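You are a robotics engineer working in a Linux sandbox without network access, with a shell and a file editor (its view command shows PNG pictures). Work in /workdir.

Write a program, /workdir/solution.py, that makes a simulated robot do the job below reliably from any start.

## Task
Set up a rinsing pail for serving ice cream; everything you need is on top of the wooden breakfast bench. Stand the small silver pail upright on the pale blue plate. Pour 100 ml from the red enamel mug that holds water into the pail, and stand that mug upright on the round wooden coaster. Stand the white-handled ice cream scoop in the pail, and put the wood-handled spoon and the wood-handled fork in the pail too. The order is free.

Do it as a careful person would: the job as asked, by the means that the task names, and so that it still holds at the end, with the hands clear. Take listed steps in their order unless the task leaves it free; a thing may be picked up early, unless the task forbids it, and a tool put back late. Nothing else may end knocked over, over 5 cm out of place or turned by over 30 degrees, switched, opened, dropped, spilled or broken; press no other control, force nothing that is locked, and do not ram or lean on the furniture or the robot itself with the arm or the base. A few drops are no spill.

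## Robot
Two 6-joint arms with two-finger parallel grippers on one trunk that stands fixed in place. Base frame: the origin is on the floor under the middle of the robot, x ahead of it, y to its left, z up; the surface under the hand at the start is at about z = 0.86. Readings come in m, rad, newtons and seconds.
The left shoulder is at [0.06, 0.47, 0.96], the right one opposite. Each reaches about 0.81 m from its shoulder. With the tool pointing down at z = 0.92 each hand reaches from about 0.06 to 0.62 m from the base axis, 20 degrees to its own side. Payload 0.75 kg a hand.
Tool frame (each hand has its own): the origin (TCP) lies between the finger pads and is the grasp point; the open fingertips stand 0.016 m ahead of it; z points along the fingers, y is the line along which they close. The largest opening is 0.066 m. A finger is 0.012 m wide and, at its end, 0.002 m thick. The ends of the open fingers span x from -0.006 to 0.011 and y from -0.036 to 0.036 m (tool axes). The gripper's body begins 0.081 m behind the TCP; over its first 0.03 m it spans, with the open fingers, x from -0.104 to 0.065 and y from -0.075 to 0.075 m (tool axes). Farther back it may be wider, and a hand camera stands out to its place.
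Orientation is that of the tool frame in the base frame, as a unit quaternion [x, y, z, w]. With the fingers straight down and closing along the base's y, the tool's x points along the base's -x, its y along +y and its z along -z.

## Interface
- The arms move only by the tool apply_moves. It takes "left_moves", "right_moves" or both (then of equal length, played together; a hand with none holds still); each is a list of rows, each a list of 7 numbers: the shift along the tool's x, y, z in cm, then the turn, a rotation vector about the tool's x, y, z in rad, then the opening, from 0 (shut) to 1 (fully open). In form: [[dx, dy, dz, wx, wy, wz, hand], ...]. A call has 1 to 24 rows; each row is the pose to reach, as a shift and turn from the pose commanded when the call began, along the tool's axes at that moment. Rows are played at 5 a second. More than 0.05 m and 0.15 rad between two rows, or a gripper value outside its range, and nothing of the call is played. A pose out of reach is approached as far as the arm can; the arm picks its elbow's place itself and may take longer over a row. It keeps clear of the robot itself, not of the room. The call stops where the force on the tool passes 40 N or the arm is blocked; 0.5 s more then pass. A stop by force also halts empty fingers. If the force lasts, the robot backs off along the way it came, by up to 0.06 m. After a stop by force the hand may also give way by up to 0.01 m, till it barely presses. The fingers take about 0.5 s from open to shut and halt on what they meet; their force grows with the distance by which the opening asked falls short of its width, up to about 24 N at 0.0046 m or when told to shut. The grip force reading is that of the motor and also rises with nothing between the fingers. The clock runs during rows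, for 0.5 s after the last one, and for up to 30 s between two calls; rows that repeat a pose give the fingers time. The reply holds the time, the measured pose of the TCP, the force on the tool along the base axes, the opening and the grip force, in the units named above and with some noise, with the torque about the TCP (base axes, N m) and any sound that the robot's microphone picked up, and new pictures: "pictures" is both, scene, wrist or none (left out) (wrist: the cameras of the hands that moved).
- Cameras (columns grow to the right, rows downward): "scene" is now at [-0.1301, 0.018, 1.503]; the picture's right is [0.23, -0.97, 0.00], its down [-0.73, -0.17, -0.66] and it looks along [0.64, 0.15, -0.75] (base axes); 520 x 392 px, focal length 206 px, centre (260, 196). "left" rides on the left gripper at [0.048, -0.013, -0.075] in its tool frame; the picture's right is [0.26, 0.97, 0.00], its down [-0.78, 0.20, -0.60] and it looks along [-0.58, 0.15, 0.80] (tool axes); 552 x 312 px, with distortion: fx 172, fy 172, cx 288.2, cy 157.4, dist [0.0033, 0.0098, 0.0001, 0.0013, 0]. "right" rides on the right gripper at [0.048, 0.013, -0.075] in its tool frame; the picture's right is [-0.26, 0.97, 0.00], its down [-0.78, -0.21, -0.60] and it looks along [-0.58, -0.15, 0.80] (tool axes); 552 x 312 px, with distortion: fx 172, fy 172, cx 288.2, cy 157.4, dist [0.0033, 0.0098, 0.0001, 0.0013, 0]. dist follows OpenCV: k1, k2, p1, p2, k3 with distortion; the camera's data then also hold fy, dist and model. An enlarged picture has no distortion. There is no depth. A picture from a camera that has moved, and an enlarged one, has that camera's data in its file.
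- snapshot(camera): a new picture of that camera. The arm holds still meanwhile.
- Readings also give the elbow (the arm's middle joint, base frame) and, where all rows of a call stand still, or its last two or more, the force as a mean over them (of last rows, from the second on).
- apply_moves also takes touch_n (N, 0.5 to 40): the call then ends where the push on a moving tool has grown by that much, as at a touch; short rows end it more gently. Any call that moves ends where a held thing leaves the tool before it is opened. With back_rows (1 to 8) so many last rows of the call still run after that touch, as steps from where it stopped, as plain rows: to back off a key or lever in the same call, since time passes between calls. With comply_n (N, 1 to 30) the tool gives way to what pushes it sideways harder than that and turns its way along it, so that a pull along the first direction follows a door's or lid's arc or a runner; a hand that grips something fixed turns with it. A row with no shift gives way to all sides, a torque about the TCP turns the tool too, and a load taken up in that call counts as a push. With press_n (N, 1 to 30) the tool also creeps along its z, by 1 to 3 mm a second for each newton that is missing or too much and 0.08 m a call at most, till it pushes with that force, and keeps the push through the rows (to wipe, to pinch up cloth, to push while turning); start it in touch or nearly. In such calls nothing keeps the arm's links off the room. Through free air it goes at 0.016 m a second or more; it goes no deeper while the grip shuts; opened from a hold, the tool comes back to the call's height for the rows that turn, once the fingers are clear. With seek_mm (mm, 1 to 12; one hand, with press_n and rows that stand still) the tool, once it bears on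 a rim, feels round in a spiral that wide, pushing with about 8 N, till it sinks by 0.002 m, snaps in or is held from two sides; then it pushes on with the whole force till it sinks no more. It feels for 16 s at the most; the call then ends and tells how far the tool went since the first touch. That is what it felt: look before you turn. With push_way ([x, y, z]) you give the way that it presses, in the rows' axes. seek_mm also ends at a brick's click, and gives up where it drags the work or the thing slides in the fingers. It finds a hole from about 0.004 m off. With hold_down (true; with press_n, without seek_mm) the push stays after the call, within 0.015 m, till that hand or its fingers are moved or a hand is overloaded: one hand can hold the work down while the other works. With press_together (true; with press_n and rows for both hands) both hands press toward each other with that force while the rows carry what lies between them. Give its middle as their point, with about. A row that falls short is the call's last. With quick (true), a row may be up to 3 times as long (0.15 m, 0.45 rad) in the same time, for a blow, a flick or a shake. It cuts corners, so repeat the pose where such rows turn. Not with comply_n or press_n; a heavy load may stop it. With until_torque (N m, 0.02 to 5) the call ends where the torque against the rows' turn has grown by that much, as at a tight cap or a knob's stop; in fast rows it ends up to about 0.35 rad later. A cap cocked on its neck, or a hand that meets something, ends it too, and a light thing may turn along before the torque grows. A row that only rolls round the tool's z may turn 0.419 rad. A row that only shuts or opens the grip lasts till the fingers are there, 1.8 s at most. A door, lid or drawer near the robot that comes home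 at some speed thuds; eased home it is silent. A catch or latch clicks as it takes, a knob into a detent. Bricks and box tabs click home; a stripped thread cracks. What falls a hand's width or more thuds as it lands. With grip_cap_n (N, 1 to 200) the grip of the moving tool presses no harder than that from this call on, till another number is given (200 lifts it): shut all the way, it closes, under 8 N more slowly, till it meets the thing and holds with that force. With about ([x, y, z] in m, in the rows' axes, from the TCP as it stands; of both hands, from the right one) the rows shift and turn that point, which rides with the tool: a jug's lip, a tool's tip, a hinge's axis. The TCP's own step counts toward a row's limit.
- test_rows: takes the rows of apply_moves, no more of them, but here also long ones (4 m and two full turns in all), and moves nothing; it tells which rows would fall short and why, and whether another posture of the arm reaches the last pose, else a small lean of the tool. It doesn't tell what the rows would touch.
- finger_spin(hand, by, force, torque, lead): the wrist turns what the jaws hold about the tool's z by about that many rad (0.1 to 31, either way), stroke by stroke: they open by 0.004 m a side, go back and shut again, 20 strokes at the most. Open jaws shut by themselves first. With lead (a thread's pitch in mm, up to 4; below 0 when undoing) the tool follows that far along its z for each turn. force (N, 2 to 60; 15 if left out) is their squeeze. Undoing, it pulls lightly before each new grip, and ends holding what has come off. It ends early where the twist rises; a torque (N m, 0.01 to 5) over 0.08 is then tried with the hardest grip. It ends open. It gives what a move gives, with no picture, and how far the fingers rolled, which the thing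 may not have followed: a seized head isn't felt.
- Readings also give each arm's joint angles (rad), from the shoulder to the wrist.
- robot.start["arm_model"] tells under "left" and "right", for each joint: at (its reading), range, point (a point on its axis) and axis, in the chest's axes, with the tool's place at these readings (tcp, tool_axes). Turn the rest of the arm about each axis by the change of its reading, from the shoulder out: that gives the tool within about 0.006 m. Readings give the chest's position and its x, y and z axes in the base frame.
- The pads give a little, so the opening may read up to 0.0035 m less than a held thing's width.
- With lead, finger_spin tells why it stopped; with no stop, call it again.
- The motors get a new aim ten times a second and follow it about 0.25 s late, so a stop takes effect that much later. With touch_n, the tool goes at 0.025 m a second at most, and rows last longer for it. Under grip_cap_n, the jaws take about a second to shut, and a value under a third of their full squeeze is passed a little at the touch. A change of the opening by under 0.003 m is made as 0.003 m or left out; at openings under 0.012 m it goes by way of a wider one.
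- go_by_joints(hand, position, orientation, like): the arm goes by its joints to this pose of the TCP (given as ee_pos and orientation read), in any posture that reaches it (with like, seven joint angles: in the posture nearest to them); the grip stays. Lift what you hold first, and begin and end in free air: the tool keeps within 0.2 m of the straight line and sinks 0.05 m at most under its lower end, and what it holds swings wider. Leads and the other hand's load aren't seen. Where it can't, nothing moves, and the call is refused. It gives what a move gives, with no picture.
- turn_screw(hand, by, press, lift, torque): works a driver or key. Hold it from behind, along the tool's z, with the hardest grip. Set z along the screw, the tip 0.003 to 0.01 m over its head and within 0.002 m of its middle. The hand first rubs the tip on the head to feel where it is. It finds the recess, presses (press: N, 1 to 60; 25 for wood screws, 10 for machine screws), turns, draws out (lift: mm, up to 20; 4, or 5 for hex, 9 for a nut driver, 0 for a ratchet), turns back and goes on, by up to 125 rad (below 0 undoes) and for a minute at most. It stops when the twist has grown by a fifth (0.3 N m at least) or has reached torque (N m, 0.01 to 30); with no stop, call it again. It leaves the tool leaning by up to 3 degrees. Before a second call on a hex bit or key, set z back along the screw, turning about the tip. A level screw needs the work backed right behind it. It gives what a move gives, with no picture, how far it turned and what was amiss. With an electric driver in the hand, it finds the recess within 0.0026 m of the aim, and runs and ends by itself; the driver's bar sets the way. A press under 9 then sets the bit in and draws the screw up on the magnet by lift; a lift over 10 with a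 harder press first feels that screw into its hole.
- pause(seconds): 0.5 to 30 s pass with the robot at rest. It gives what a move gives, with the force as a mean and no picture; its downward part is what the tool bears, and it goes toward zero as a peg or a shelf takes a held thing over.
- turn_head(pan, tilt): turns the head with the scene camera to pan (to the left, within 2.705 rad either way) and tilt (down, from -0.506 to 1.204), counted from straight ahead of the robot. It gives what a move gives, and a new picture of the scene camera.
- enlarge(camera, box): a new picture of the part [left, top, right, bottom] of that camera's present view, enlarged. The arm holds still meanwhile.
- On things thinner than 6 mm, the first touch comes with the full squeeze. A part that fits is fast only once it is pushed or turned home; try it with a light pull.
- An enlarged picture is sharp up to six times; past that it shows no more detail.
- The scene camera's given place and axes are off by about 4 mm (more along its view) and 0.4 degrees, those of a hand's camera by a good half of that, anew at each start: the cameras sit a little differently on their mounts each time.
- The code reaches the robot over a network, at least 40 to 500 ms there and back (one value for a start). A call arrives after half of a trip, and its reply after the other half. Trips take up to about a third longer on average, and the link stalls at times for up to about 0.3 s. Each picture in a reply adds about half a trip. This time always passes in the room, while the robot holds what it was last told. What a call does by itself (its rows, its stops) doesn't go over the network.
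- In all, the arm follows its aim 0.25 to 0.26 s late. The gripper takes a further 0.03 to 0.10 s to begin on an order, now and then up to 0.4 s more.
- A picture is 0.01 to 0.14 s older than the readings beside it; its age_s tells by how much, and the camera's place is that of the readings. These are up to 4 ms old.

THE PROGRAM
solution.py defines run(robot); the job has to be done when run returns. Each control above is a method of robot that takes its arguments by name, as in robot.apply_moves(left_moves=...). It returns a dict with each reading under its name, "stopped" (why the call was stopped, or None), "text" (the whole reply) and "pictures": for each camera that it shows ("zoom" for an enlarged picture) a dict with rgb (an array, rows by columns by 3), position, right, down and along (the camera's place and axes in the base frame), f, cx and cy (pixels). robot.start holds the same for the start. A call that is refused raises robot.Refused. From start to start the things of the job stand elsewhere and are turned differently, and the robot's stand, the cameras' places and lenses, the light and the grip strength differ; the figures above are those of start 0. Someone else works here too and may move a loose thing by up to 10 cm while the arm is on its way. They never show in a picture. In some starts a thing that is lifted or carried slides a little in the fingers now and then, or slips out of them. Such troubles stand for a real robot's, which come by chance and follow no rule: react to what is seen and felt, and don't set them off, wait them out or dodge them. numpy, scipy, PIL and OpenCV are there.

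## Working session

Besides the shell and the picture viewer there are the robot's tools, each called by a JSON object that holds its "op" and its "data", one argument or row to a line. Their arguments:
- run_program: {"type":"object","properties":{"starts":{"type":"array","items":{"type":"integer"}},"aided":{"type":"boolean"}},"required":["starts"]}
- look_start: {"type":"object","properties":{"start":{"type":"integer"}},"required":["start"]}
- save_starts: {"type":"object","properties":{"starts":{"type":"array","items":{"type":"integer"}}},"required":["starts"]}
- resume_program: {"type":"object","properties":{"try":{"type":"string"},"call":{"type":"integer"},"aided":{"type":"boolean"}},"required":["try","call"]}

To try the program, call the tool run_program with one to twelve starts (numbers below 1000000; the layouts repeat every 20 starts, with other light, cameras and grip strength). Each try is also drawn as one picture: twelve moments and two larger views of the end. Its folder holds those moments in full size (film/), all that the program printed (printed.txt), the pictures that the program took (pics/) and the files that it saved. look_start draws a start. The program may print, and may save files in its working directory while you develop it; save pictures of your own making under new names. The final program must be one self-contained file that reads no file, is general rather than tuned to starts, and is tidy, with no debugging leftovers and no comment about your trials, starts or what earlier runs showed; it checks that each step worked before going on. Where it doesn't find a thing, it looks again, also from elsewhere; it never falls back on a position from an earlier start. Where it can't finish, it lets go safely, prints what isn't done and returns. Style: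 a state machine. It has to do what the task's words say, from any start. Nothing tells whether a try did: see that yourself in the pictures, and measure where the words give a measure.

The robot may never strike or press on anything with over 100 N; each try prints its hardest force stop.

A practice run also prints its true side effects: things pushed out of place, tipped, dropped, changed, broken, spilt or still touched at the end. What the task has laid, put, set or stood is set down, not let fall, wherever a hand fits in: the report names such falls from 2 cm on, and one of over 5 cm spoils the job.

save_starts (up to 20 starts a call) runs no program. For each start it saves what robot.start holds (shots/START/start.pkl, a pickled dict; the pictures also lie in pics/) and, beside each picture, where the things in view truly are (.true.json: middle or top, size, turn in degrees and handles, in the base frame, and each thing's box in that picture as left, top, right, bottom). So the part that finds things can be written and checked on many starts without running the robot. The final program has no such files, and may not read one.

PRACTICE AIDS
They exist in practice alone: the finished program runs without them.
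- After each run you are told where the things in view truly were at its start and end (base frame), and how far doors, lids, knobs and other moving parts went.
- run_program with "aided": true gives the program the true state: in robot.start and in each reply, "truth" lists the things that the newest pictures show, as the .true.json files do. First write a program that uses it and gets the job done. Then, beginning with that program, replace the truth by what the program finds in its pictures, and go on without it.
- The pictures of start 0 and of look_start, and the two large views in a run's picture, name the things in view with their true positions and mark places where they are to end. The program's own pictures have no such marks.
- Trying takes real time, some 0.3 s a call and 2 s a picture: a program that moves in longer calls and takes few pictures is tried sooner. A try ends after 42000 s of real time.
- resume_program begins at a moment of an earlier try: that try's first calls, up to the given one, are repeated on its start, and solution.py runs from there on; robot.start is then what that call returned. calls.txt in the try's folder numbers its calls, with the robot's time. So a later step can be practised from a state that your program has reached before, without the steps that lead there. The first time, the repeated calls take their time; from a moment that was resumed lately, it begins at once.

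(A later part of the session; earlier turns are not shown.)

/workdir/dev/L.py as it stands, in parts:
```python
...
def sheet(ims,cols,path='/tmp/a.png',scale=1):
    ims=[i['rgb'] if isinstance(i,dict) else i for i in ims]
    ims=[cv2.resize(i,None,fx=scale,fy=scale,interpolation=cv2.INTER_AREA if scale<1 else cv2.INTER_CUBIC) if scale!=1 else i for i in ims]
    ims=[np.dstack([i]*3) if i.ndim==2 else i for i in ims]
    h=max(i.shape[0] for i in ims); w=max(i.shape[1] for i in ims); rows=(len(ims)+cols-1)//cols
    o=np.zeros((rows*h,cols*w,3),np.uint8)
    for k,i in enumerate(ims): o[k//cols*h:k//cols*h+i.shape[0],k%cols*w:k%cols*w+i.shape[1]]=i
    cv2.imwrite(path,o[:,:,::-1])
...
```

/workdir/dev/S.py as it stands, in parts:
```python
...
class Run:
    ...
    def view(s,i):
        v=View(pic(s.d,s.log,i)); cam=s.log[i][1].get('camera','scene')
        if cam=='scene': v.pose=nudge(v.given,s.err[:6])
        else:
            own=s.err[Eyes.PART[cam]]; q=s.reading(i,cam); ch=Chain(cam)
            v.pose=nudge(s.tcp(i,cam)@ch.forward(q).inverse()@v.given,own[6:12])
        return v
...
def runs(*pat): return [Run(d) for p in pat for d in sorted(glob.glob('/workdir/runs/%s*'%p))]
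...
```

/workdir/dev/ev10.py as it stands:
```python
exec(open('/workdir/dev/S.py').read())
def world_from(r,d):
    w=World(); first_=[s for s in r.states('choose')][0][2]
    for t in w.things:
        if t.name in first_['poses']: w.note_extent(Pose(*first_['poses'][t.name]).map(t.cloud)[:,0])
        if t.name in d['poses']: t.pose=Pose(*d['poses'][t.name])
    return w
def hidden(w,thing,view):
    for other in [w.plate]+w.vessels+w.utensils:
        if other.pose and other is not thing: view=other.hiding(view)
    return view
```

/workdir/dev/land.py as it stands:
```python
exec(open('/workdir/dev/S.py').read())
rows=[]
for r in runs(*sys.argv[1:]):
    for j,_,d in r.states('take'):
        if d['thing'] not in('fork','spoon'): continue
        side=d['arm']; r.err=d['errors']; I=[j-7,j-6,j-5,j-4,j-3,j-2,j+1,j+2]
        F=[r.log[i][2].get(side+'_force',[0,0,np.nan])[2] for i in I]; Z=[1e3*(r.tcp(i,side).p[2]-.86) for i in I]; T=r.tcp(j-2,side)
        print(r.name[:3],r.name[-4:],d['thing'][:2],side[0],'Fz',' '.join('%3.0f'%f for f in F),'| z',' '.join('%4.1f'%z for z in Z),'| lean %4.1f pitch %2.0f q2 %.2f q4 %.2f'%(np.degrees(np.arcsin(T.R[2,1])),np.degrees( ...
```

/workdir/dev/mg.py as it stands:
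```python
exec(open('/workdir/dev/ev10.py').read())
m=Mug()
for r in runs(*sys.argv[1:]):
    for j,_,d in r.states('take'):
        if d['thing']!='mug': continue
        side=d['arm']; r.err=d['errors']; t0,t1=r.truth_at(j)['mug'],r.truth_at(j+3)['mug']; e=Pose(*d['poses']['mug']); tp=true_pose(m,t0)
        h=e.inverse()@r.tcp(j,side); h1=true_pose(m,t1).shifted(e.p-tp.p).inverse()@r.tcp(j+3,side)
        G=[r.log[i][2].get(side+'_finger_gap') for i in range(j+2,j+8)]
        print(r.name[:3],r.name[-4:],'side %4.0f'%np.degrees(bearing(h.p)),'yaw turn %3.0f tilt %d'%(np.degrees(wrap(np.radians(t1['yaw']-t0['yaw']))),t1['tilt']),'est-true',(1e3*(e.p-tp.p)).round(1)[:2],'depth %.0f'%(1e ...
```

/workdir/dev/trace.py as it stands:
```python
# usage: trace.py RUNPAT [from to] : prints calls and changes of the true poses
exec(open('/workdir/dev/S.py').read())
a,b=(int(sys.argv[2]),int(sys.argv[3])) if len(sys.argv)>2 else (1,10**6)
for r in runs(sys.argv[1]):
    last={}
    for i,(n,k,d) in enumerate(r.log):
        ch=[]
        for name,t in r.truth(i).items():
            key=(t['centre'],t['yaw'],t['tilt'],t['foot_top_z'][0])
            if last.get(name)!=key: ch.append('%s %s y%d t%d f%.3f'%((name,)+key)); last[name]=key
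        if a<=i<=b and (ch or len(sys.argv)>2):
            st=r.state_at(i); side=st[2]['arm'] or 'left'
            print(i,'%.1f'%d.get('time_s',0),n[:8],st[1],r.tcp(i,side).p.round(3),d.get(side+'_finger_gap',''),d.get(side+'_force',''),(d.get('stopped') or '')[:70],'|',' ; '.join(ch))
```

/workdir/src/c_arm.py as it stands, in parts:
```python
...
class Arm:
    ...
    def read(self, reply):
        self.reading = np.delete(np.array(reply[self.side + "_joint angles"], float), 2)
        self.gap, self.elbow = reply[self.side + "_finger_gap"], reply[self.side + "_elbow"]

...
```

```bash
cd /workdir && python3 dev/trace.py 037_start2010 84 170 | cut -c1-210 | grep -v "inspect\|snapshot"; python3 dev/mg.py 037; python3 dev/land.py 037; python3 - <<'E'
exec(open('/workdir/dev/S.py').read())
r=runs('037_start2010')[0]
print([(s[0],s[1],s[2]['filling']) for s in r.states() if s[1] in('measure','approach','pour','check_pour')],[n for n in r.notes if n[1]=='result' and n[2]=='gauge'])
sheet([r.view(s[0]+1).rgb for s in r.states('measure')],2)
E
```

```text
85 0.0 enlarge measure [0.121 0.741 1.199]    | 
86 165.8 apply_mo travel [0.311 0.606 1.199] 0.0297 [1.1, 1.2, 8.0]  | 
87 170.1 apply_mo travel [0.413 0.336 0.996] 0.0297 [2.7, 0.3, 5.8]  | 
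88 171.4 pause travel [0.414 0.336 0.996] 0.0297 [3.3, -0.5, 7.2]  | 
90 173.0 pause confirm [0.414 0.336 0.996] 0.0297 [2.1, -0.2, 7.4]  | 
92 175.2 apply_mo confirm [0.414 0.339 0.969] 0.0297 [2.4, -2.4, 6.6]  | 
93 176.4 pause confirm [0.413 0.339 0.968] 0.0297 [2.4, -1.4, 7.0]  | 
95 179.1 apply_mo confirm [0.412 0.336 0.929] 0.0297 [2.9, -1.5, 7.0]  | 
96 180.4 apply_mo take [0.412 0.336 0.928] 0.0127 [1.4, 0.4, 5.4]  | 
97 181.9 apply_mo take [0.411 0.336 0.928] 0.0032 [-3.6, 1.8, 5.0]  | mug [0.373, 0.322, 0.898] y-94 t0 f0.860
98 183.7 apply_mo take [0.412 0.334 0.956] 0.0032 [-0.6, 0.4, -12.0]  | mug [0.374, 0.32, 0.925] y-94 t0 f0.887
99 186.2 apply_mo pour [0.411 0.333 1.011] 0.0 [0.9, 1.5, 1.5] stopped in row 6 (left hand): the held thing left the tool; the comman | mug [0.433, 0.304, 0.905] y-96 t18 f0.856
100 187.6 apply_mo let_go [0.411 0.333 1.011] 0.0119 [0.3, 0.7, 1.7]  | 
101 188.9 apply_mo let_go [0.41  0.332 1.011] 0.03 [4.0, -1.5, 2.4]  | 
102 191.0 apply_mo let_go [0.409 0.333 1.069] 0.03 [-0.2, 1.2, -9.3]  | 
103 195.2 apply_mo travel [0.359 0.614 1.142] 0.03 [0.3, 0.2, -9.6]  | 
104 199.3 apply_mo travel [0.143 0.735 1.197] 0.03 [1.1, 0.5, -8.7]  | 
105 200.4 go_by_jo travel [0.122 0.741 1.196] 0.03 [-1.1, -10.1, -11.1]  | 
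114 210.8 apply_mo travel [0.356 0.369 1.112] 0.0659 [14.4, -1.1, 8.7]  | 
115 212.2 pause travel [0.355 0.369 1.112] 0.0659 [14.2, -1.6, 9.3]  | 
117 0.0 enlarge travel [0.355 0.369 1.112]    | 
118 217.5 apply_mo travel [0.145 0.734 1.202] 0.0659 [-2.0, -10.7, -15.5]  | 
119 218.5 go_by_jo travel [0.122 0.741 1.2  ] 0.0659 [1.3, 1.4, 8.1]  | 
120 0.0 enlarge measure [0.122 0.741 1.2  ]    | 
121 223.1 apply_mo travel [0.328 0.588 1.196] 0.03 [0.8, 1.1, 9.2]  | 
122 226.9 apply_mo travel [0.403 0.301 0.994] 0.03 [2.5, -0.4, 6.2]  | 
123 228.1 pause travel [0.403 0.301 0.993] 0.03 [2.7, -0.8, 6.3]  | 
125 229.9 pause confirm [0.403 0.301 0.993] 0.03 [2.9, -1.2, 7.1]  | 
127 232.0 apply_mo confirm [0.406 0.302 0.969] 0.03 [1.8, -2.3, 7.4]  | 
128 233.3 pause confirm [0.406 0.302 0.969] 0.03 [2.1, -2.1, 6.5]  | 
130 235.8 apply_mo confirm [0.407 0.303 0.929] 0.03 [2.9, -1.6, 7.1]  | 
131 237.2 apply_mo take [0.407 0.303 0.929] 0.0122 [-0.5, -0.3, 6.1]  | mug [0.434, 0.304, 0.905] y-96 t18 f0.856
132 238.7 apply_mo take [0.406 0.302 0.929] 0.0065 [0.1, -2.7, 7.5]  | mug [0.435, 0.305, 0.906] y-96 t17 f0.858
133 240.6 apply_mo take [0.406 0.304 0.956] 0.0035 [-0.9, -0.8, -12.5]  | mug [0.431, 0.304, 0.927] y-97 t7 f0.882
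134 243.5 apply_mo bear [0.406 0.303 1.075] 0.0035 [-7.4, 4.1, -12.8]  | mug [0.43, 0.303, 1.046] y-97 t7 f1.001
135 247.3 apply_mo bear [0.252 0.172 1.074] 0.0035 [-6.2, 11.7, -9.1]  | mug [0.272, 0.185, 1.044] y-69 t7 f0.999
136 248.6 apply_mo bear [0.253 0.169 1.075] 0.0035 [-8.3, 11.3, -10.3]  | mug [0.273, 0.182, 1.044] y-68 t7 f0.999
137 250.0 apply_mo bear [0.254 0.17  1.074] 0.0035 [1.5, -2.9, 5.0]  | mug [0.275, 0.184, 1.043] y-68 t7 f0.998
138 0.0 enlarge has_moved [0.254 0.17  1.074]    | 
139 253.0 apply_mo has_moved [0.294 0.144 1.08 ] 0.0035 [-7.7, 6.0, -4.7]  | mug [0.309, 0.148, 1.044] y-66 t19 f0.987
140 256.0 apply_mo has_moved [0.331 0.137 1.056] 0.0035 [1.3, -3.3, 4.0]  | mug [0.335, 0.121, 1.02] y-51 t53 f0.946
141 258.8 pause has_moved [0.332 0.137 1.057] 0.0035 [1.9, -2.6, 2.9]  | 
142 262.4 apply_mo has_moved [0.254 0.171 1.075] 0.0035 [10.2, -13.9, 2.6]  | mug [0.274, 0.184, 1.045] y-68 t7 f1.000
143 263.7 apply_mo bear [0.253 0.172 1.077] 0.0035 [7.5, -12.5, 1.1]  | mug [0.273, 0.186, 1.047] y-68 t7 f1.001
144 269.1 apply_mo bear [0.391 0.47  1.076] 0.0035 [-13.9, -0.8, -11.1]  | mug [0.402, 0.494, 1.047] y-37 t7 f1.003
145 272.2 apply_mo bear [0.393 0.468 0.969] 0.0035 [1.9, 1.2, 5.3]  | mug [0.403, 0.492, 0.94] y-37 t7 f0.895
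146 0.0 enlarge has_moved [0.393 0.468 0.969]    | 
147 274.4 apply_mo set_down [0.393 0.471 0.954] 0.0035 [-2.0, 0.5, 0.7]  | mug [0.404, 0.495, 0.924] y-37 t7 f0.879
148 275.8 apply_mo set_down [0.393 0.468 0.952] 0.0035 [3.6, 1.6, 5.1]  | mug [0.404, 0.492, 0.922] y-37 t7 f0.877
149 277.2 apply_mo set_down [0.393 0.469 0.95 ] 0.0035 [2.6, -0.9, 4.6]  | mug [0.404, 0.493, 0.921] y-37 t7 f0.876
150 278.6 apply_mo set_down [0.393 0.469 0.948] 0.0035 [2.6, -0.3, 5.8]  | mug [0.403, 0.493, 0.918] y-37 t7 f0.872
151 279.9 apply_mo set_down [0.393 0.469 0.945] 0.0035 [1.2, 0.4, 4.7]  | mug [0.404, 0.492, 0.915] y-37 t7 f0.870
152 281.2 apply_mo set_down [0.393 0.469 0.941] 0.0035 [3.9, 0.1, 7.7]  | mug [0.403, 0.492, 0.912] y-37 t7 f0.867
153 282.6 apply_mo set_down [0.394 0.469 0.941] 0.0035 [1.8, 0.2, 10.1]  | mug [0.404, 0.493, 0.911] y-37 t7 f0.867
154 284.3 apply_mo set_down [0.395 0.468 0.94 ] 0.0035 [-0.2, -0.7, 11.4]  | mug [0.405, 0.493, 0.91] y-36 t6 f0.867
155 285.2 apply_mo set_down [0.391 0.468 0.939] 0.0035 [-13.2, 0.6, -3.3]  | mug [0.401, 0.493, 0.91] y-37 t4 f0.868
156 286.5 apply_mo let_go [0.391 0.468 0.94 ] 0.0124 [-13.1, 0.0, -4.2]  | mug [0.401, 0.492, 0.906] y-37 t0 f0.869
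157 287.9 apply_mo let_go [0.391 0.468 0.94 ] 0.0305 [-8.1, 0.6, 0.0]  | 
158 290.0 apply_mo let_go [0.391 0.468 0.991] 0.0305 [-0.3, 0.7, -9.2]  | 
159 294.3 apply_mo travel [0.148 0.734 1.201] 0.0305 [-0.2, -0.4, -10.2]  | 
160 295.4 go_by_jo travel [0.121 0.742 1.199] 0.0305 [0.2, -2.2, 2.5]  | 
165 302.5 apply_mo travel [0.251 0.531 1.108] 0.0659 [2.6, 7.9, 8.7]  | 
166 303.7 pause travel [0.251 0.53  1.109] 0.0659 [1.3, 8.7, 8.2]  | 
168 0.0 enlarge travel [0.251 0.53  1.109]    | 
169 307.4 apply_mo travel [0.145 0.734 1.2  ] 0.0659 [-2.5, -11.2, -16.3]  | 
170 308.5 go_by_jo travel [0.122 0.741 1.199] 0.0659 [0.3, -1.7, 1.2]  | 
037 1106 side  -59 yaw turn  -5 tilt 1 est-true [-0.6 -1.7] depth 20 g 33.3 [0.0034, 0.0034, 0.0034, 0.0034, 0.0034, None]
037 1121 side   90 yaw turn   1 tilt 1 est-true [ 9.1 -5.4] depth 24 g 25.1 [0.0038, 0.0038, 0.0038, 0.0038, 0.0038, None]
037 1137 side   92 yaw turn   2 tilt 0 est-true [-0.9  1.9] depth 24 g 32.8 [0.0032, 0.0032, 0.0032, 0.0032, 0.0032, None]
037 2006 side  -60 yaw turn  -6 tilt 1 est-true [-0.6 -1.8] depth 22 g 20.8 [0.0035, 0.0035, 0.0035, 0.0035, 0.0035, None]
037 2010 side   88 yaw turn   0 tilt 0 est-true [ 3.5 -0.4] depth 23 g 33.4 [0.0032, 0.0032, 0.0, 0.0119, 0.03, 0.03]
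037 2010 side  -59 yaw turn  -1 tilt 7 est-true [ 0.1 -4.1] depth 21 g 32.9 [0.0065, 0.0035, 0.0035, 0.0035, 0.0035, 0.0035]
037 1106 fo r Fz   7   7  14  17  19   3   2   2 | z 17.8 15.8 15.9 14.8 15.2 15.5 15.5 16.0 | lean -0.1 pitch 15 q2 1.64 q4 0.92 gap 0.0227 0.0139
037 1106 sp r Fz   3   8   6   8   8   8   8   9 | z 22.9 19.8 16.5 13.6 10.6  8.6  7.7  7.7 | lean  0.6 pitch 29 q2 2.57 q4 0.65 gap 0.0228 0.0137
037 1121 fo r Fz   6   6   1   6  15   1   4   3 | z 21.9 17.2 15.6 15.9 16.3 15.9 15.6 15.6 | lean  0.1 pitch  0 q2 1.26 q4 1.24 gap 0.023 0.0141
037 1121 sp r Fz   6   7   7  18  25   7   3   3 | z 21.3 19.0 17.2 16.3 16.4 16.5 16.5 16.6 | lean  0.4 pitch 14 q2 1.98 q4 1.10 gap 0.0232 0.0141
037 1121 sp l Fz nan   6   6   8  11   2   5   5 | z 39.5 22.4 17.7 18.2 18.4 17.3 17.3 17.3 | lean  0.0 pitch 29 q2 1.24 q4 0.96 gap 0.0238 0.0141
037 1137 fo r Fz   6   6   8  13  20   6   4   5 | z 23.4 19.7 18.2 18.5 18.1 18.8 18.6 18.5 | lean  0.1 pitch 29 q2 1.86 q4 0.84 gap 0.0245 0.0137
037 1137 sp r Fz   6   7   7   7   6   6   7   4 | z 22.5 19.7 16.5 13.3 10.2  7.6  7.4  6.6 | lean  0.1 pitch 14 q2 2.15 q4 0.86 gap 0.0227 0.0137
037 2006 fo r Fz   5   2   8  17  19   6   3   8 | z 17.3 15.9 15.6 15.0 15.1 16.1 15.9 15.9 | lean -0.3 pitch 15 q2 1.28 q4 1.04 gap 0.0234 0.014
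037 2006 sp r Fz   7   7   7  13  24   3   1   2 | z 22.9 20.0 17.6 15.4 15.4 15.5 15.6 15.7 | lean  0.1 pitch 14 q2 2.17 q4 1.06 gap 0.023 0.014
037 2010 fo r Fz   7   4   6   8  17  -3  -2  -0 | z 24.8 22.1 20.0 18.0 18.0 18.0 17.9 17.9 | lean  0.8 pitch 15 q2 2.10 q4 0.93 gap 0.023 0.0138
037 2010 sp r Fz   6   6   7  14  19   4   3   4 | z 23.5 20.2 17.4 17.4 17.5 17.6 17.7 17.6 | lean -0.1 pitch 14 q2 1.72 q4 1.15 gap 0.0227 0.0138
[(47, 'approach', None), (84, 'measure', None), (85, 'approach', np.float64(135.3745292435522)), (98, 'pour', np.float64(135.3745292435522)), (119, 'measure', np.float64(135.3745292435522)), (120, 'approach', np.float64(201.25982329063947)), (133, 'pour', np.float64(201.25982329063947)), (164, 'check_pour', np.float64(201.25982329063947)), (170, 'approach', np.float64(201.25982329063947)), (199, 'approach', np.float64(201.25982329063947)), (241, 'approach', np.float64(201.25982329063947))] [(170, 'result', 'gauge', np.float64(102.44281817547741))]
```

View /tmp/a.png

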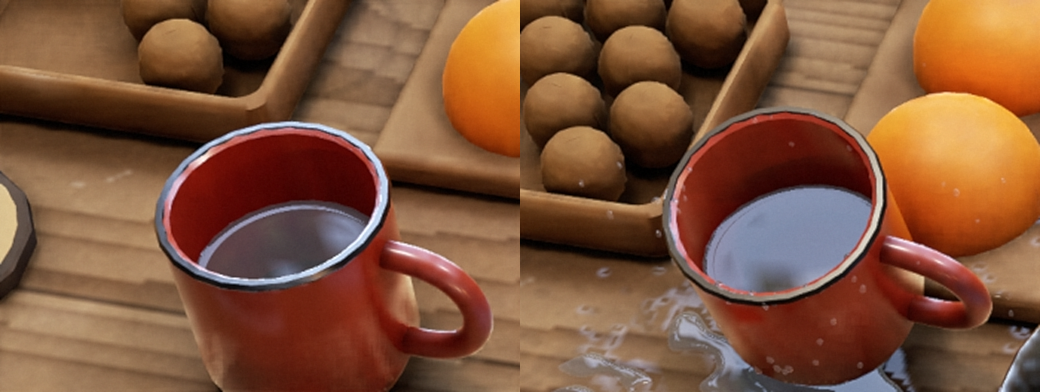

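```bash
cd /workdir && wc -l src/*.py
```

```text
  158 src/a_head.py
  105 src/b_view.py
  147 src/c_arm.py
  171 src/d_eyes.py
   77 src/e_find.py
  310 src/f_things.py
  210 src/g_plan.py
  391 src/h_job.py
 1569 total
```

```bash
cd /workdir && cat src/h_job.py
```

```text
# ---------------------------------------------------------------- the job

class World:
    """Where the things were last seen."""

    AREA = (0.12, 0.64, -0.6, 0.8)

    def __init__(self):
        self.mats = self.plate, self.coaster = [Plate(), Coaster()]
        self.vessels = self.pail, self.mug = [Pail(), Mug()]
        self.utensils = make_utensils()
        self.things = self.mats + self.vessels + self.utensils
        self.front, self.back = np.inf, 0.0

    def ground(self, points):
        """The height of what bears a thing at these points."""
        mats = [mat.height * (apart(points, mat.top) < mat.radius) for mat in self.mats if mat.pose]
        return sum(mats, np.full(points.shape[:-1], BENCH_Z))

    def space(self, *left_out):
        return Space([thing for thing in self.things if thing.pose and thing not in left_out], self.back)

    def without_others(self, thing, view):
        """The view without what other things hide. In the pail they shift, so only those sought earlier count."""
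        later = self.things[self.things.index(thing):]
        for other in [self.plate] + self.vessels + self.utensils:
            if other.pose and other is not thing and not (thing.inside and other.inside and other in later):
                view = other.hiding(view)
        return view

    def locate(self, thing, view, area=AREA):
        """Looks for a thing in a picture and notes where it is. False if it is not there."""
        view = self.without_others(thing, view)
        found, enough = False, thing.enough
        if thing.inside:
            score, pose = thing.match_inside(view, self.pail)
            enough = max(1.2 * enough, score + 0.1)
            if score > 0.72 * thing.enough:
                thing.pose, found = pose, True
                view = thing.hiding(view)
        elif thing in self.mats and thing.pose:
            found = any(vessel.pose and apart(vessel.top, thing.top) < thing.radius for vessel in self.vessels)
        if thing.pose:
            area = (area[0], min(area[1], self.back + 0.02), *area[2:])
        score, pose = thing.match(view, area, self.ground)
        if score >= enough and not (found and apart(pose.p, thing.pose.p) < 0.009):
            if not thing.pose:
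                self.note_extent(pose.map(thing.cloud)[:, 0])
            thing.pose, found = pose, True
        return found

    def note_extent(self, x):
        """Where the job's things were laid out, the bench is free; the other things stand behind them."""
        self.front, self.back = min(self.front, x.mean()), max(self.back, x.max() + 0.015)

    def done(self, thing, goal):
        if thing.hollow and thing.pose and goal.pose:
            return apart(thing.top, goal.top) < 0.3 * goal.radius
        return thing.inside


class Job:
    """The state machine: each state is a method that returns the next one."""

    MOST_ATTEMPTS, MOST_SETBACKS = 7, 30

    def __init__(self, robot):
        self.robot = robot
        self.arms = Arm(robot, "left"), Arm(robot, "right")
        self.eyes, self.world = Eyes(robot, self.arms), World()
        world = self.world
        self.steps = [(world.pail, world.plate), (world.mug, world.coaster)] + [(u, world.pail) for u in world.utensils]
        self.errand, self.missing = None, list(world.things)
        self.attempts, self.setbacks = collections.Counter(), 0
        self.filling = self.content = self.surplus = None  # ml in the mug: before pouring, now, and to stay in it
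        self.tilted = self.poured = self.check_is_due = False
        self.spilt = 0.0

    def run(self):
        state = self.prepare
        while state:
            try:
                state = state()
            except (Setback, self.robot.Refused) as trouble:
                print("Setback in %s: %s" % (state.__name__, trouble))
                state = self.recover

    # States

    def prepare(self):
        """Calibrates cameras and arms."""
        for arm in self.arms:
            arm.jump(arm.PARK)
        self.eyes.turn_head(*self.eyes.HEAD)
        self.eyes.bench = self.eyes.survey()
        for arm in self.arms:
            usable = 0
            for posture in self.eyes.POSTURES:
                arm.swing(posture)
                usable += self.eyes.calibrate(arm)
            arm.jump(arm.PARK)
            if not usable:
                raise Setback("the %s camera could not be calibrated" % arm.side)
        return self.inspect

    def inspect(self):
        """Finds all things anew, which also shows whether the last step has worked."""
        self.errand, self.missing = None, sorted(self.world.things, key=lambda thing: thing.inside)
        for _ in range(2):
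            if self.missing:
                self.eyes.bench = view = self.eyes.survey()
                self.missing = [thing for thing in self.missing if not self.world.locate(thing, view)]
        return self.search if self.missing else self.choose

    def search(self):
        """Looks for missing things through the hands' cameras."""
        world = self.world
        spots = [thing.middle for thing in self.missing if thing.pose]
        for spot in spots + [np.array([0.36, y, BENCH_Z]) for y in (0.5, 0.2, -0.05, -0.3)]:
            if any(self.attempts[thing] < self.MOST_ATTEMPTS for thing in self.missing):
                view = self.look_down(spot, slant=0.0, focal=300)
                sought = [thing for thing in world.things if thing.inside or thing in self.missing]
                found = [thing for thing in sought if world.locate(thing, view, around(spot, 0.2))]
                self.missing = [thing for thing in self.missing if thing not in found]
        self.attempts.update(3 * self.missing)
        return self.choose

    def choose(self):
        """Plans the first open step that can be done."""
        world = self.world
        if self.check_is_due and world.done(world.mug, world.coaster):
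            return self.check_pour
        for thing, goal in self.open_steps():
            if thing in self.missing or goal in self.missing or self.attempts[thing] >= self.MOST_ATTEMPTS:
                continue
            whim = 0.25 * self.attempts[thing]
            errand = (Errand if thing.hollow else Insertion)(thing, goal, world, self.arms).plan(whim)
            if errand.cost > 4.6:
                errand = min(errand, Relay(errand).plan(whim), key=lambda each: each.cost)
            if np.isfinite(errand.cost):
                self.errand = errand
                self.attempts[thing] += 1
                return self.measure if thing is world.mug and not self.tilted else self.approach
        return self.finish

    def measure(self):
        """Reads the water level in the standing mug, through a hand's camera if the head's does not show it."""
        mug = self.world.mug
        view = self.eyes.close_up(mug.top, 2400)
        self.content = mug.water(view, mug.refine(view, mug.pose)[1]) or self.gauge()
        if self.content is None:
            raise Setback("the water level cannot be seen")
        if self.filling and self.filling - self.content > TOLERANCE_ML:
            self.spilt += self.filling - self.content
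        self.filling, self.surplus = self.content, self.content - WANTED_ML
        return self.approach

    def check_pour(self):
        """Reads what is left in the mug; if that is too much, it has to be tilted again, and a little farther."""
        self.check_is_due = False
        self.content = self.gauge()
        if self.content and self.filling - self.content < WANTED_ML - TOLERANCE_ML:
            self.poured, self.surplus = False, self.surplus - TOLERANCE_ML / 3
        return self.choose

    def approach(self):
        """Brings the open hand over the thing and then round it, looking each time whether it is still there."""
        errand = self.errand
        arm, thing = errand.arm, errand.thing
        arm.opening = thing.opening / arm.MAX_GAP
        self.travel(arm, errand.hover(errand.grasp))
        self.eyes.calibrate(arm)
        self.confirm(arm, thing)
        near = errand.hover(errand.grasp).toward(errand.grasp, 0.4 if thing.height > 0.015 else 0.65)
        arm.line(near, speed=0.06)
        arm.settle(near)
        self.confirm(arm, thing)
        if thing.height > 0.015:
            arm.line(errand.grasp, speed=0.04)
        else:
            arm.line(errand.grasp.shifted(0.006 * UP), speed=0.04)
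            arm.land(errand.grasp, 0.013)
        if not thing.hollow:
            self.confirm(arm, thing)
        return self.take

    def take(self):
        """Shuts the fingers and lifts the thing."""
        errand = self.errand
        arm, thing, grasp = errand.arm, errand.thing, errand.grasp
        arm.grip(thing.wall + 0.009)
        arm.grip(0, 3)
        if not 0.55 * thing.wall < arm.gap < thing.wall + 0.007:
            raise Setback("the fingers have missed the %s" % thing.name)
        squeeze = grasp.R[:, 1] * (grasp.R[:, 1] @ (arm.pose.p - grasp.p))
        errand.hold = arm.pose.inverse() @ thing.pose.shifted(squeeze)
        errand.held, arm.loaded, arm.least_gap = True, thing.hollow, min(0.7 * thing.wall, 0.92 * arm.gap)
        arm.line(arm.pose.shifted(0.025 * UP), speed=0.05)
        if not thing.hollow:
            arm.line(arm.pose.shifted(0.03 * UP), speed=0.07)
        return self.pour if self.pour_is_due() else self.carry

    def pour(self):
        """Tilts the mug over the pail until only the surplus stays in it."""
        mug, pour = self.world.mug, Pour(self.errand, self.world.pail)
        self.bear(pour.tool(0.0, pour.side))
        if self.has_moved(self.world.pail):
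            return self.pour
        self.tilted = True
        pour.run(mug.tilt_keeping(self.content) - 0.12, mug.tilt_keeping(self.surplus))
        self.content, self.poured, self.check_is_due = None, True, True
        return self.carry

    def carry(self):
        """Takes the thing to its goal and lowers it there."""
        errand = self.errand
        release = errand.release()
        self.bear(release.shifted(errand.entry(release @ errand.hold)))
        if self.has_moved(errand.goal):
            return self.carry
        if isinstance(errand, Insertion):
            self.insert(release)
        else:
            self.set_down(release)
        return self.let_go

    def put_back(self):
        """Returns the thing to where it was taken from."""
        self.bear(self.errand.grasp.shifted(0.03 * UP))
        self.set_down(self.errand.grasp)
        return self.let_go

    def let_go(self):
        """Opens the hand and takes the arm out of the way."""
        errand = self.errand
        arm, thing = errand.arm, errand.thing
        errand.held, arm.loaded, arm.least_gap = False, False, -1.0
        if not arm.opening:
            arm.grip(thing.wall + 0.009)
        arm.grip(thing.opening)
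        ways_out = [arm.pose.backed(0.05), arm.pose.shifted(0.04 * UP), arm.pose]
        arm.line(max(ways_out, key=lambda pose: min(0, arm.chain.room(arm.chain.inverse(pose)))), speed=0.06)
        self.park(arm)
        return self.inspect

    def recover(self):
        """Decides how to go on after a setback."""
        errand = self.errand
        self.setbacks += 1 if errand else 5
        if self.setbacks > self.MOST_SETBACKS and all(arm.opening for arm in self.arms):
            return self.finish
        if errand is None:
            return self.choose if self.world.back else self.prepare
        errand.setbacks += 1
        arm = errand.arm
        if not errand.held or arm.gap < arm.EMPTY_GAP or errand.setbacks > 6:
            return self.let_go
        if arm.gap < arm.least_gap:
            arm.least_gap = arm.EMPTY_GAP
            errand.hold = errand.hold.shifted(0.022 * errand.thing.hollow * UP)
            if errand.thing is not self.world.pail:
                return self.put_back
        elif errand.setbacks < 2 and self.pour_is_due():
            return self.pour
        return self.carry if errand.setbacks < 4 else self.put_back

    def finish(self):
        """Tells what is not done."""
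        undone = ["the %s is not %s the %s" % (thing.name, "on" if thing.hollow else "in", goal.name)
                  for thing, goal in self.steps if not self.world.done(thing, goal)]
        undone += ["the %s cannot be seen" % thing.name for thing in self.missing]
        if not self.poured:
            undone.append("the water is not poured in full")
        elif self.content is None:
            undone.append("the poured amount is not checked")
        elif self.filling - self.content > WANTED_ML + TOLERANCE_ML:
            undone.append("about %.0f ml were poured, which is too much" % (self.filling - self.content))
        if self.spilt:
            undone.append("about %.0f ml were spilt" % self.spilt)
        if undone:
            print("Not done: %s." % "; ".join(undone))
        else:
            print("The rinsing pail is set up, with about %.0f ml of water." % (self.filling - self.content))

    # Checks and motions that the states share

    def open_steps(self):
        return [(thing, goal) for thing, goal in self.steps
                if not self.world.done(thing, goal) or thing is self.world.mug and not self.poured]

    def pour_is_due(self):
        return self.errand.thing is self.world.mug and not self.poured and self.world.pail not in self.missing

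    def confirm(self, arm, thing):
        """Makes sure through the hand's camera that a thing is where it was; less strictly with each attempt."""
        score, pose = thing.refine(arm.blocking(self.eyes.hand_view(arm)), thing.pose)
        shift = (self.errand.grasp.inverse() @ pose @ self.errand.hold.inverse()).p
        leeway = 0.8 + 0.2 * self.attempts[thing]
        if score * leeway < (0.6 if thing.hollow else 0.22) or np.linalg.norm(shift / (0.018, 0.011, 0.018)) > leeway:
            raise Setback("the %s has been moved" % thing.name)

    def has_moved(self, goal):
        """Looks past the arm and its load whether the goal has clearly left its place, and notes the new one."""
        load = copy.copy(self.errand.thing)
        load.pose = self.errand.arm.pose @ self.errand.hold
        view = self.world.without_others(goal, load.hiding(self.eyes.unblocked(self.eyes.close_up(goal.middle, 800))))
        in_place = goal.score(view, goal.pose[None], 0.003)[0]
        score, pose = goal.match(view, around(goal.top, 0.12), self.world.ground)
        moved = apart(pose.p, goal.pose.p) > 0.009 and score > 1.4 * max(goal.enough, in_place)
        if moved:
            goal.pose = pose
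        return moved

    def gauge(self):
        """The millilitres in the standing mug as a hand's camera sees them, or None."""
        mug = self.world.mug
        view = self.look_down(mug.top, slant=0.7, focal=700)
        score, pose = mug.match(view, around(mug.top, 0.03), self.world.ground)
        return mug.water(view, pose) if score > mug.enough else None

    def look_down(self, spot, slant, focal):
        """Fetches a picture of a spot with the nearer hand's camera, looking about slant rad off the vertical."""
        arm = min(self.arms, key=lambda each: apart(each.chain.shoulder, spot))
        tools, slants = self.eyes.lookouts(arm, spot)
        costs = strain(arm, tools) + self.world.space().cost(tools.map(hand_cloud(arm.MAX_GAP)))
        if not np.isfinite(costs.min()):
            raise Setback("there is no place to look from")
        arm.opening = 1.0
        self.travel(arm, tools[np.argmin(costs + 8 * np.abs(slants - slant))])
        view = self.eyes.unblocked(self.eyes.hand_view(arm, spot, focal))
        self.park(arm)
        return view

    def travel(self, arm, target, load=np.zeros((0, 3)), left_out=None):
        """Swings an arm to a pose, in an arch high enough to clear what stands on the bench."""
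        space, start, end = self.world.space(left_out), arm.joints, arm.solve(target)
        cloud, times = np.r_[hand_cloud(arm.gap), load], np.linspace(0, 1, 40)

        def shortfall(arch):
            points = arm.chain.forward(arched(start, end, arch, times)).map(cloud)
            free = np.minimum(space.clearance(points), points[..., 2].min(1) - BENCH_Z)
            free -= space.intrusion(points + (0.03, 0, -0.06))
            wanted = np.minimum(0.03, np.minimum(free[0] + 0.2 * times, free[-1] + 0.2 * (1 - times)) - 0.004)
            return max(0, (wanted - free).max()) + 0.002 * arch

        arm.swing(end, min(np.arange(0, 0.8, 0.1), key=shortfall))

    def park(self, arm):
        self.travel(arm, arm.chain.forward(arm.PARK + (0.1, 0, 0, 0, 0, 0)))
        arm.jump(arm.PARK)

    def bear(self, target):
        """Brings the loaded tool to a pose; a vessel stays upright and goes just over what is in its way."""
        errand = self.errand
        arm, thing, hold = errand.arm, errand.thing, errand.hold
        if thing.hollow:
            space, start, end = self.world.space(thing), arm.pose @ hold, target @ hold
            for z in max(start.p[2], end.p[2]) + np.arange(0, 0.16, 0.005):
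                lifted, arrived = (pose.shifted((z - pose.p[2]) * UP) for pose in (start, end))
                way = lifted.toward(arrived, np.linspace(0, 1, 20))
                if space.clearance(way.map(thing.cloud)).min() > errand.RISE - 0.002:
                    break
            arm.line(lifted @ hold.inverse(), hold, speed=0.07)
            arm.line(arrived @ hold.inverse(), hold, speed=0.08, turn=0.4)
            arm.line(target, speed=0.06)
        else:
            self.travel(arm, target, hold.map(thing.cloud), thing)
        arm.settle(target)

    def set_down(self, release):
        arm, thing = self.errand.arm, self.errand.thing
        arm.line(release.shifted(0.015 * UP), speed=0.04)
        arm.land(release, 0.03)
        thing.pose = release @ self.errand.hold

    def insert(self, release):
        arm, thing = self.errand.arm, self.errand.thing
        above = arm.pose
        try:
            arm.line(release, speed=0.045)
            if arm.pose.p[2] > release.p[2] + 0.009 + 0.005 * self.errand.setbacks:
                raise Setback("the %s has met something in the pail" % thing.name)
        except Setback:
            if arm.gap > arm.least_gap:
                arm.line(above, speed=0.06)
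            else:
                thing.pose = release @ self.errand.hold
            raise
        thing.pose = release @ self.errand.hold
```

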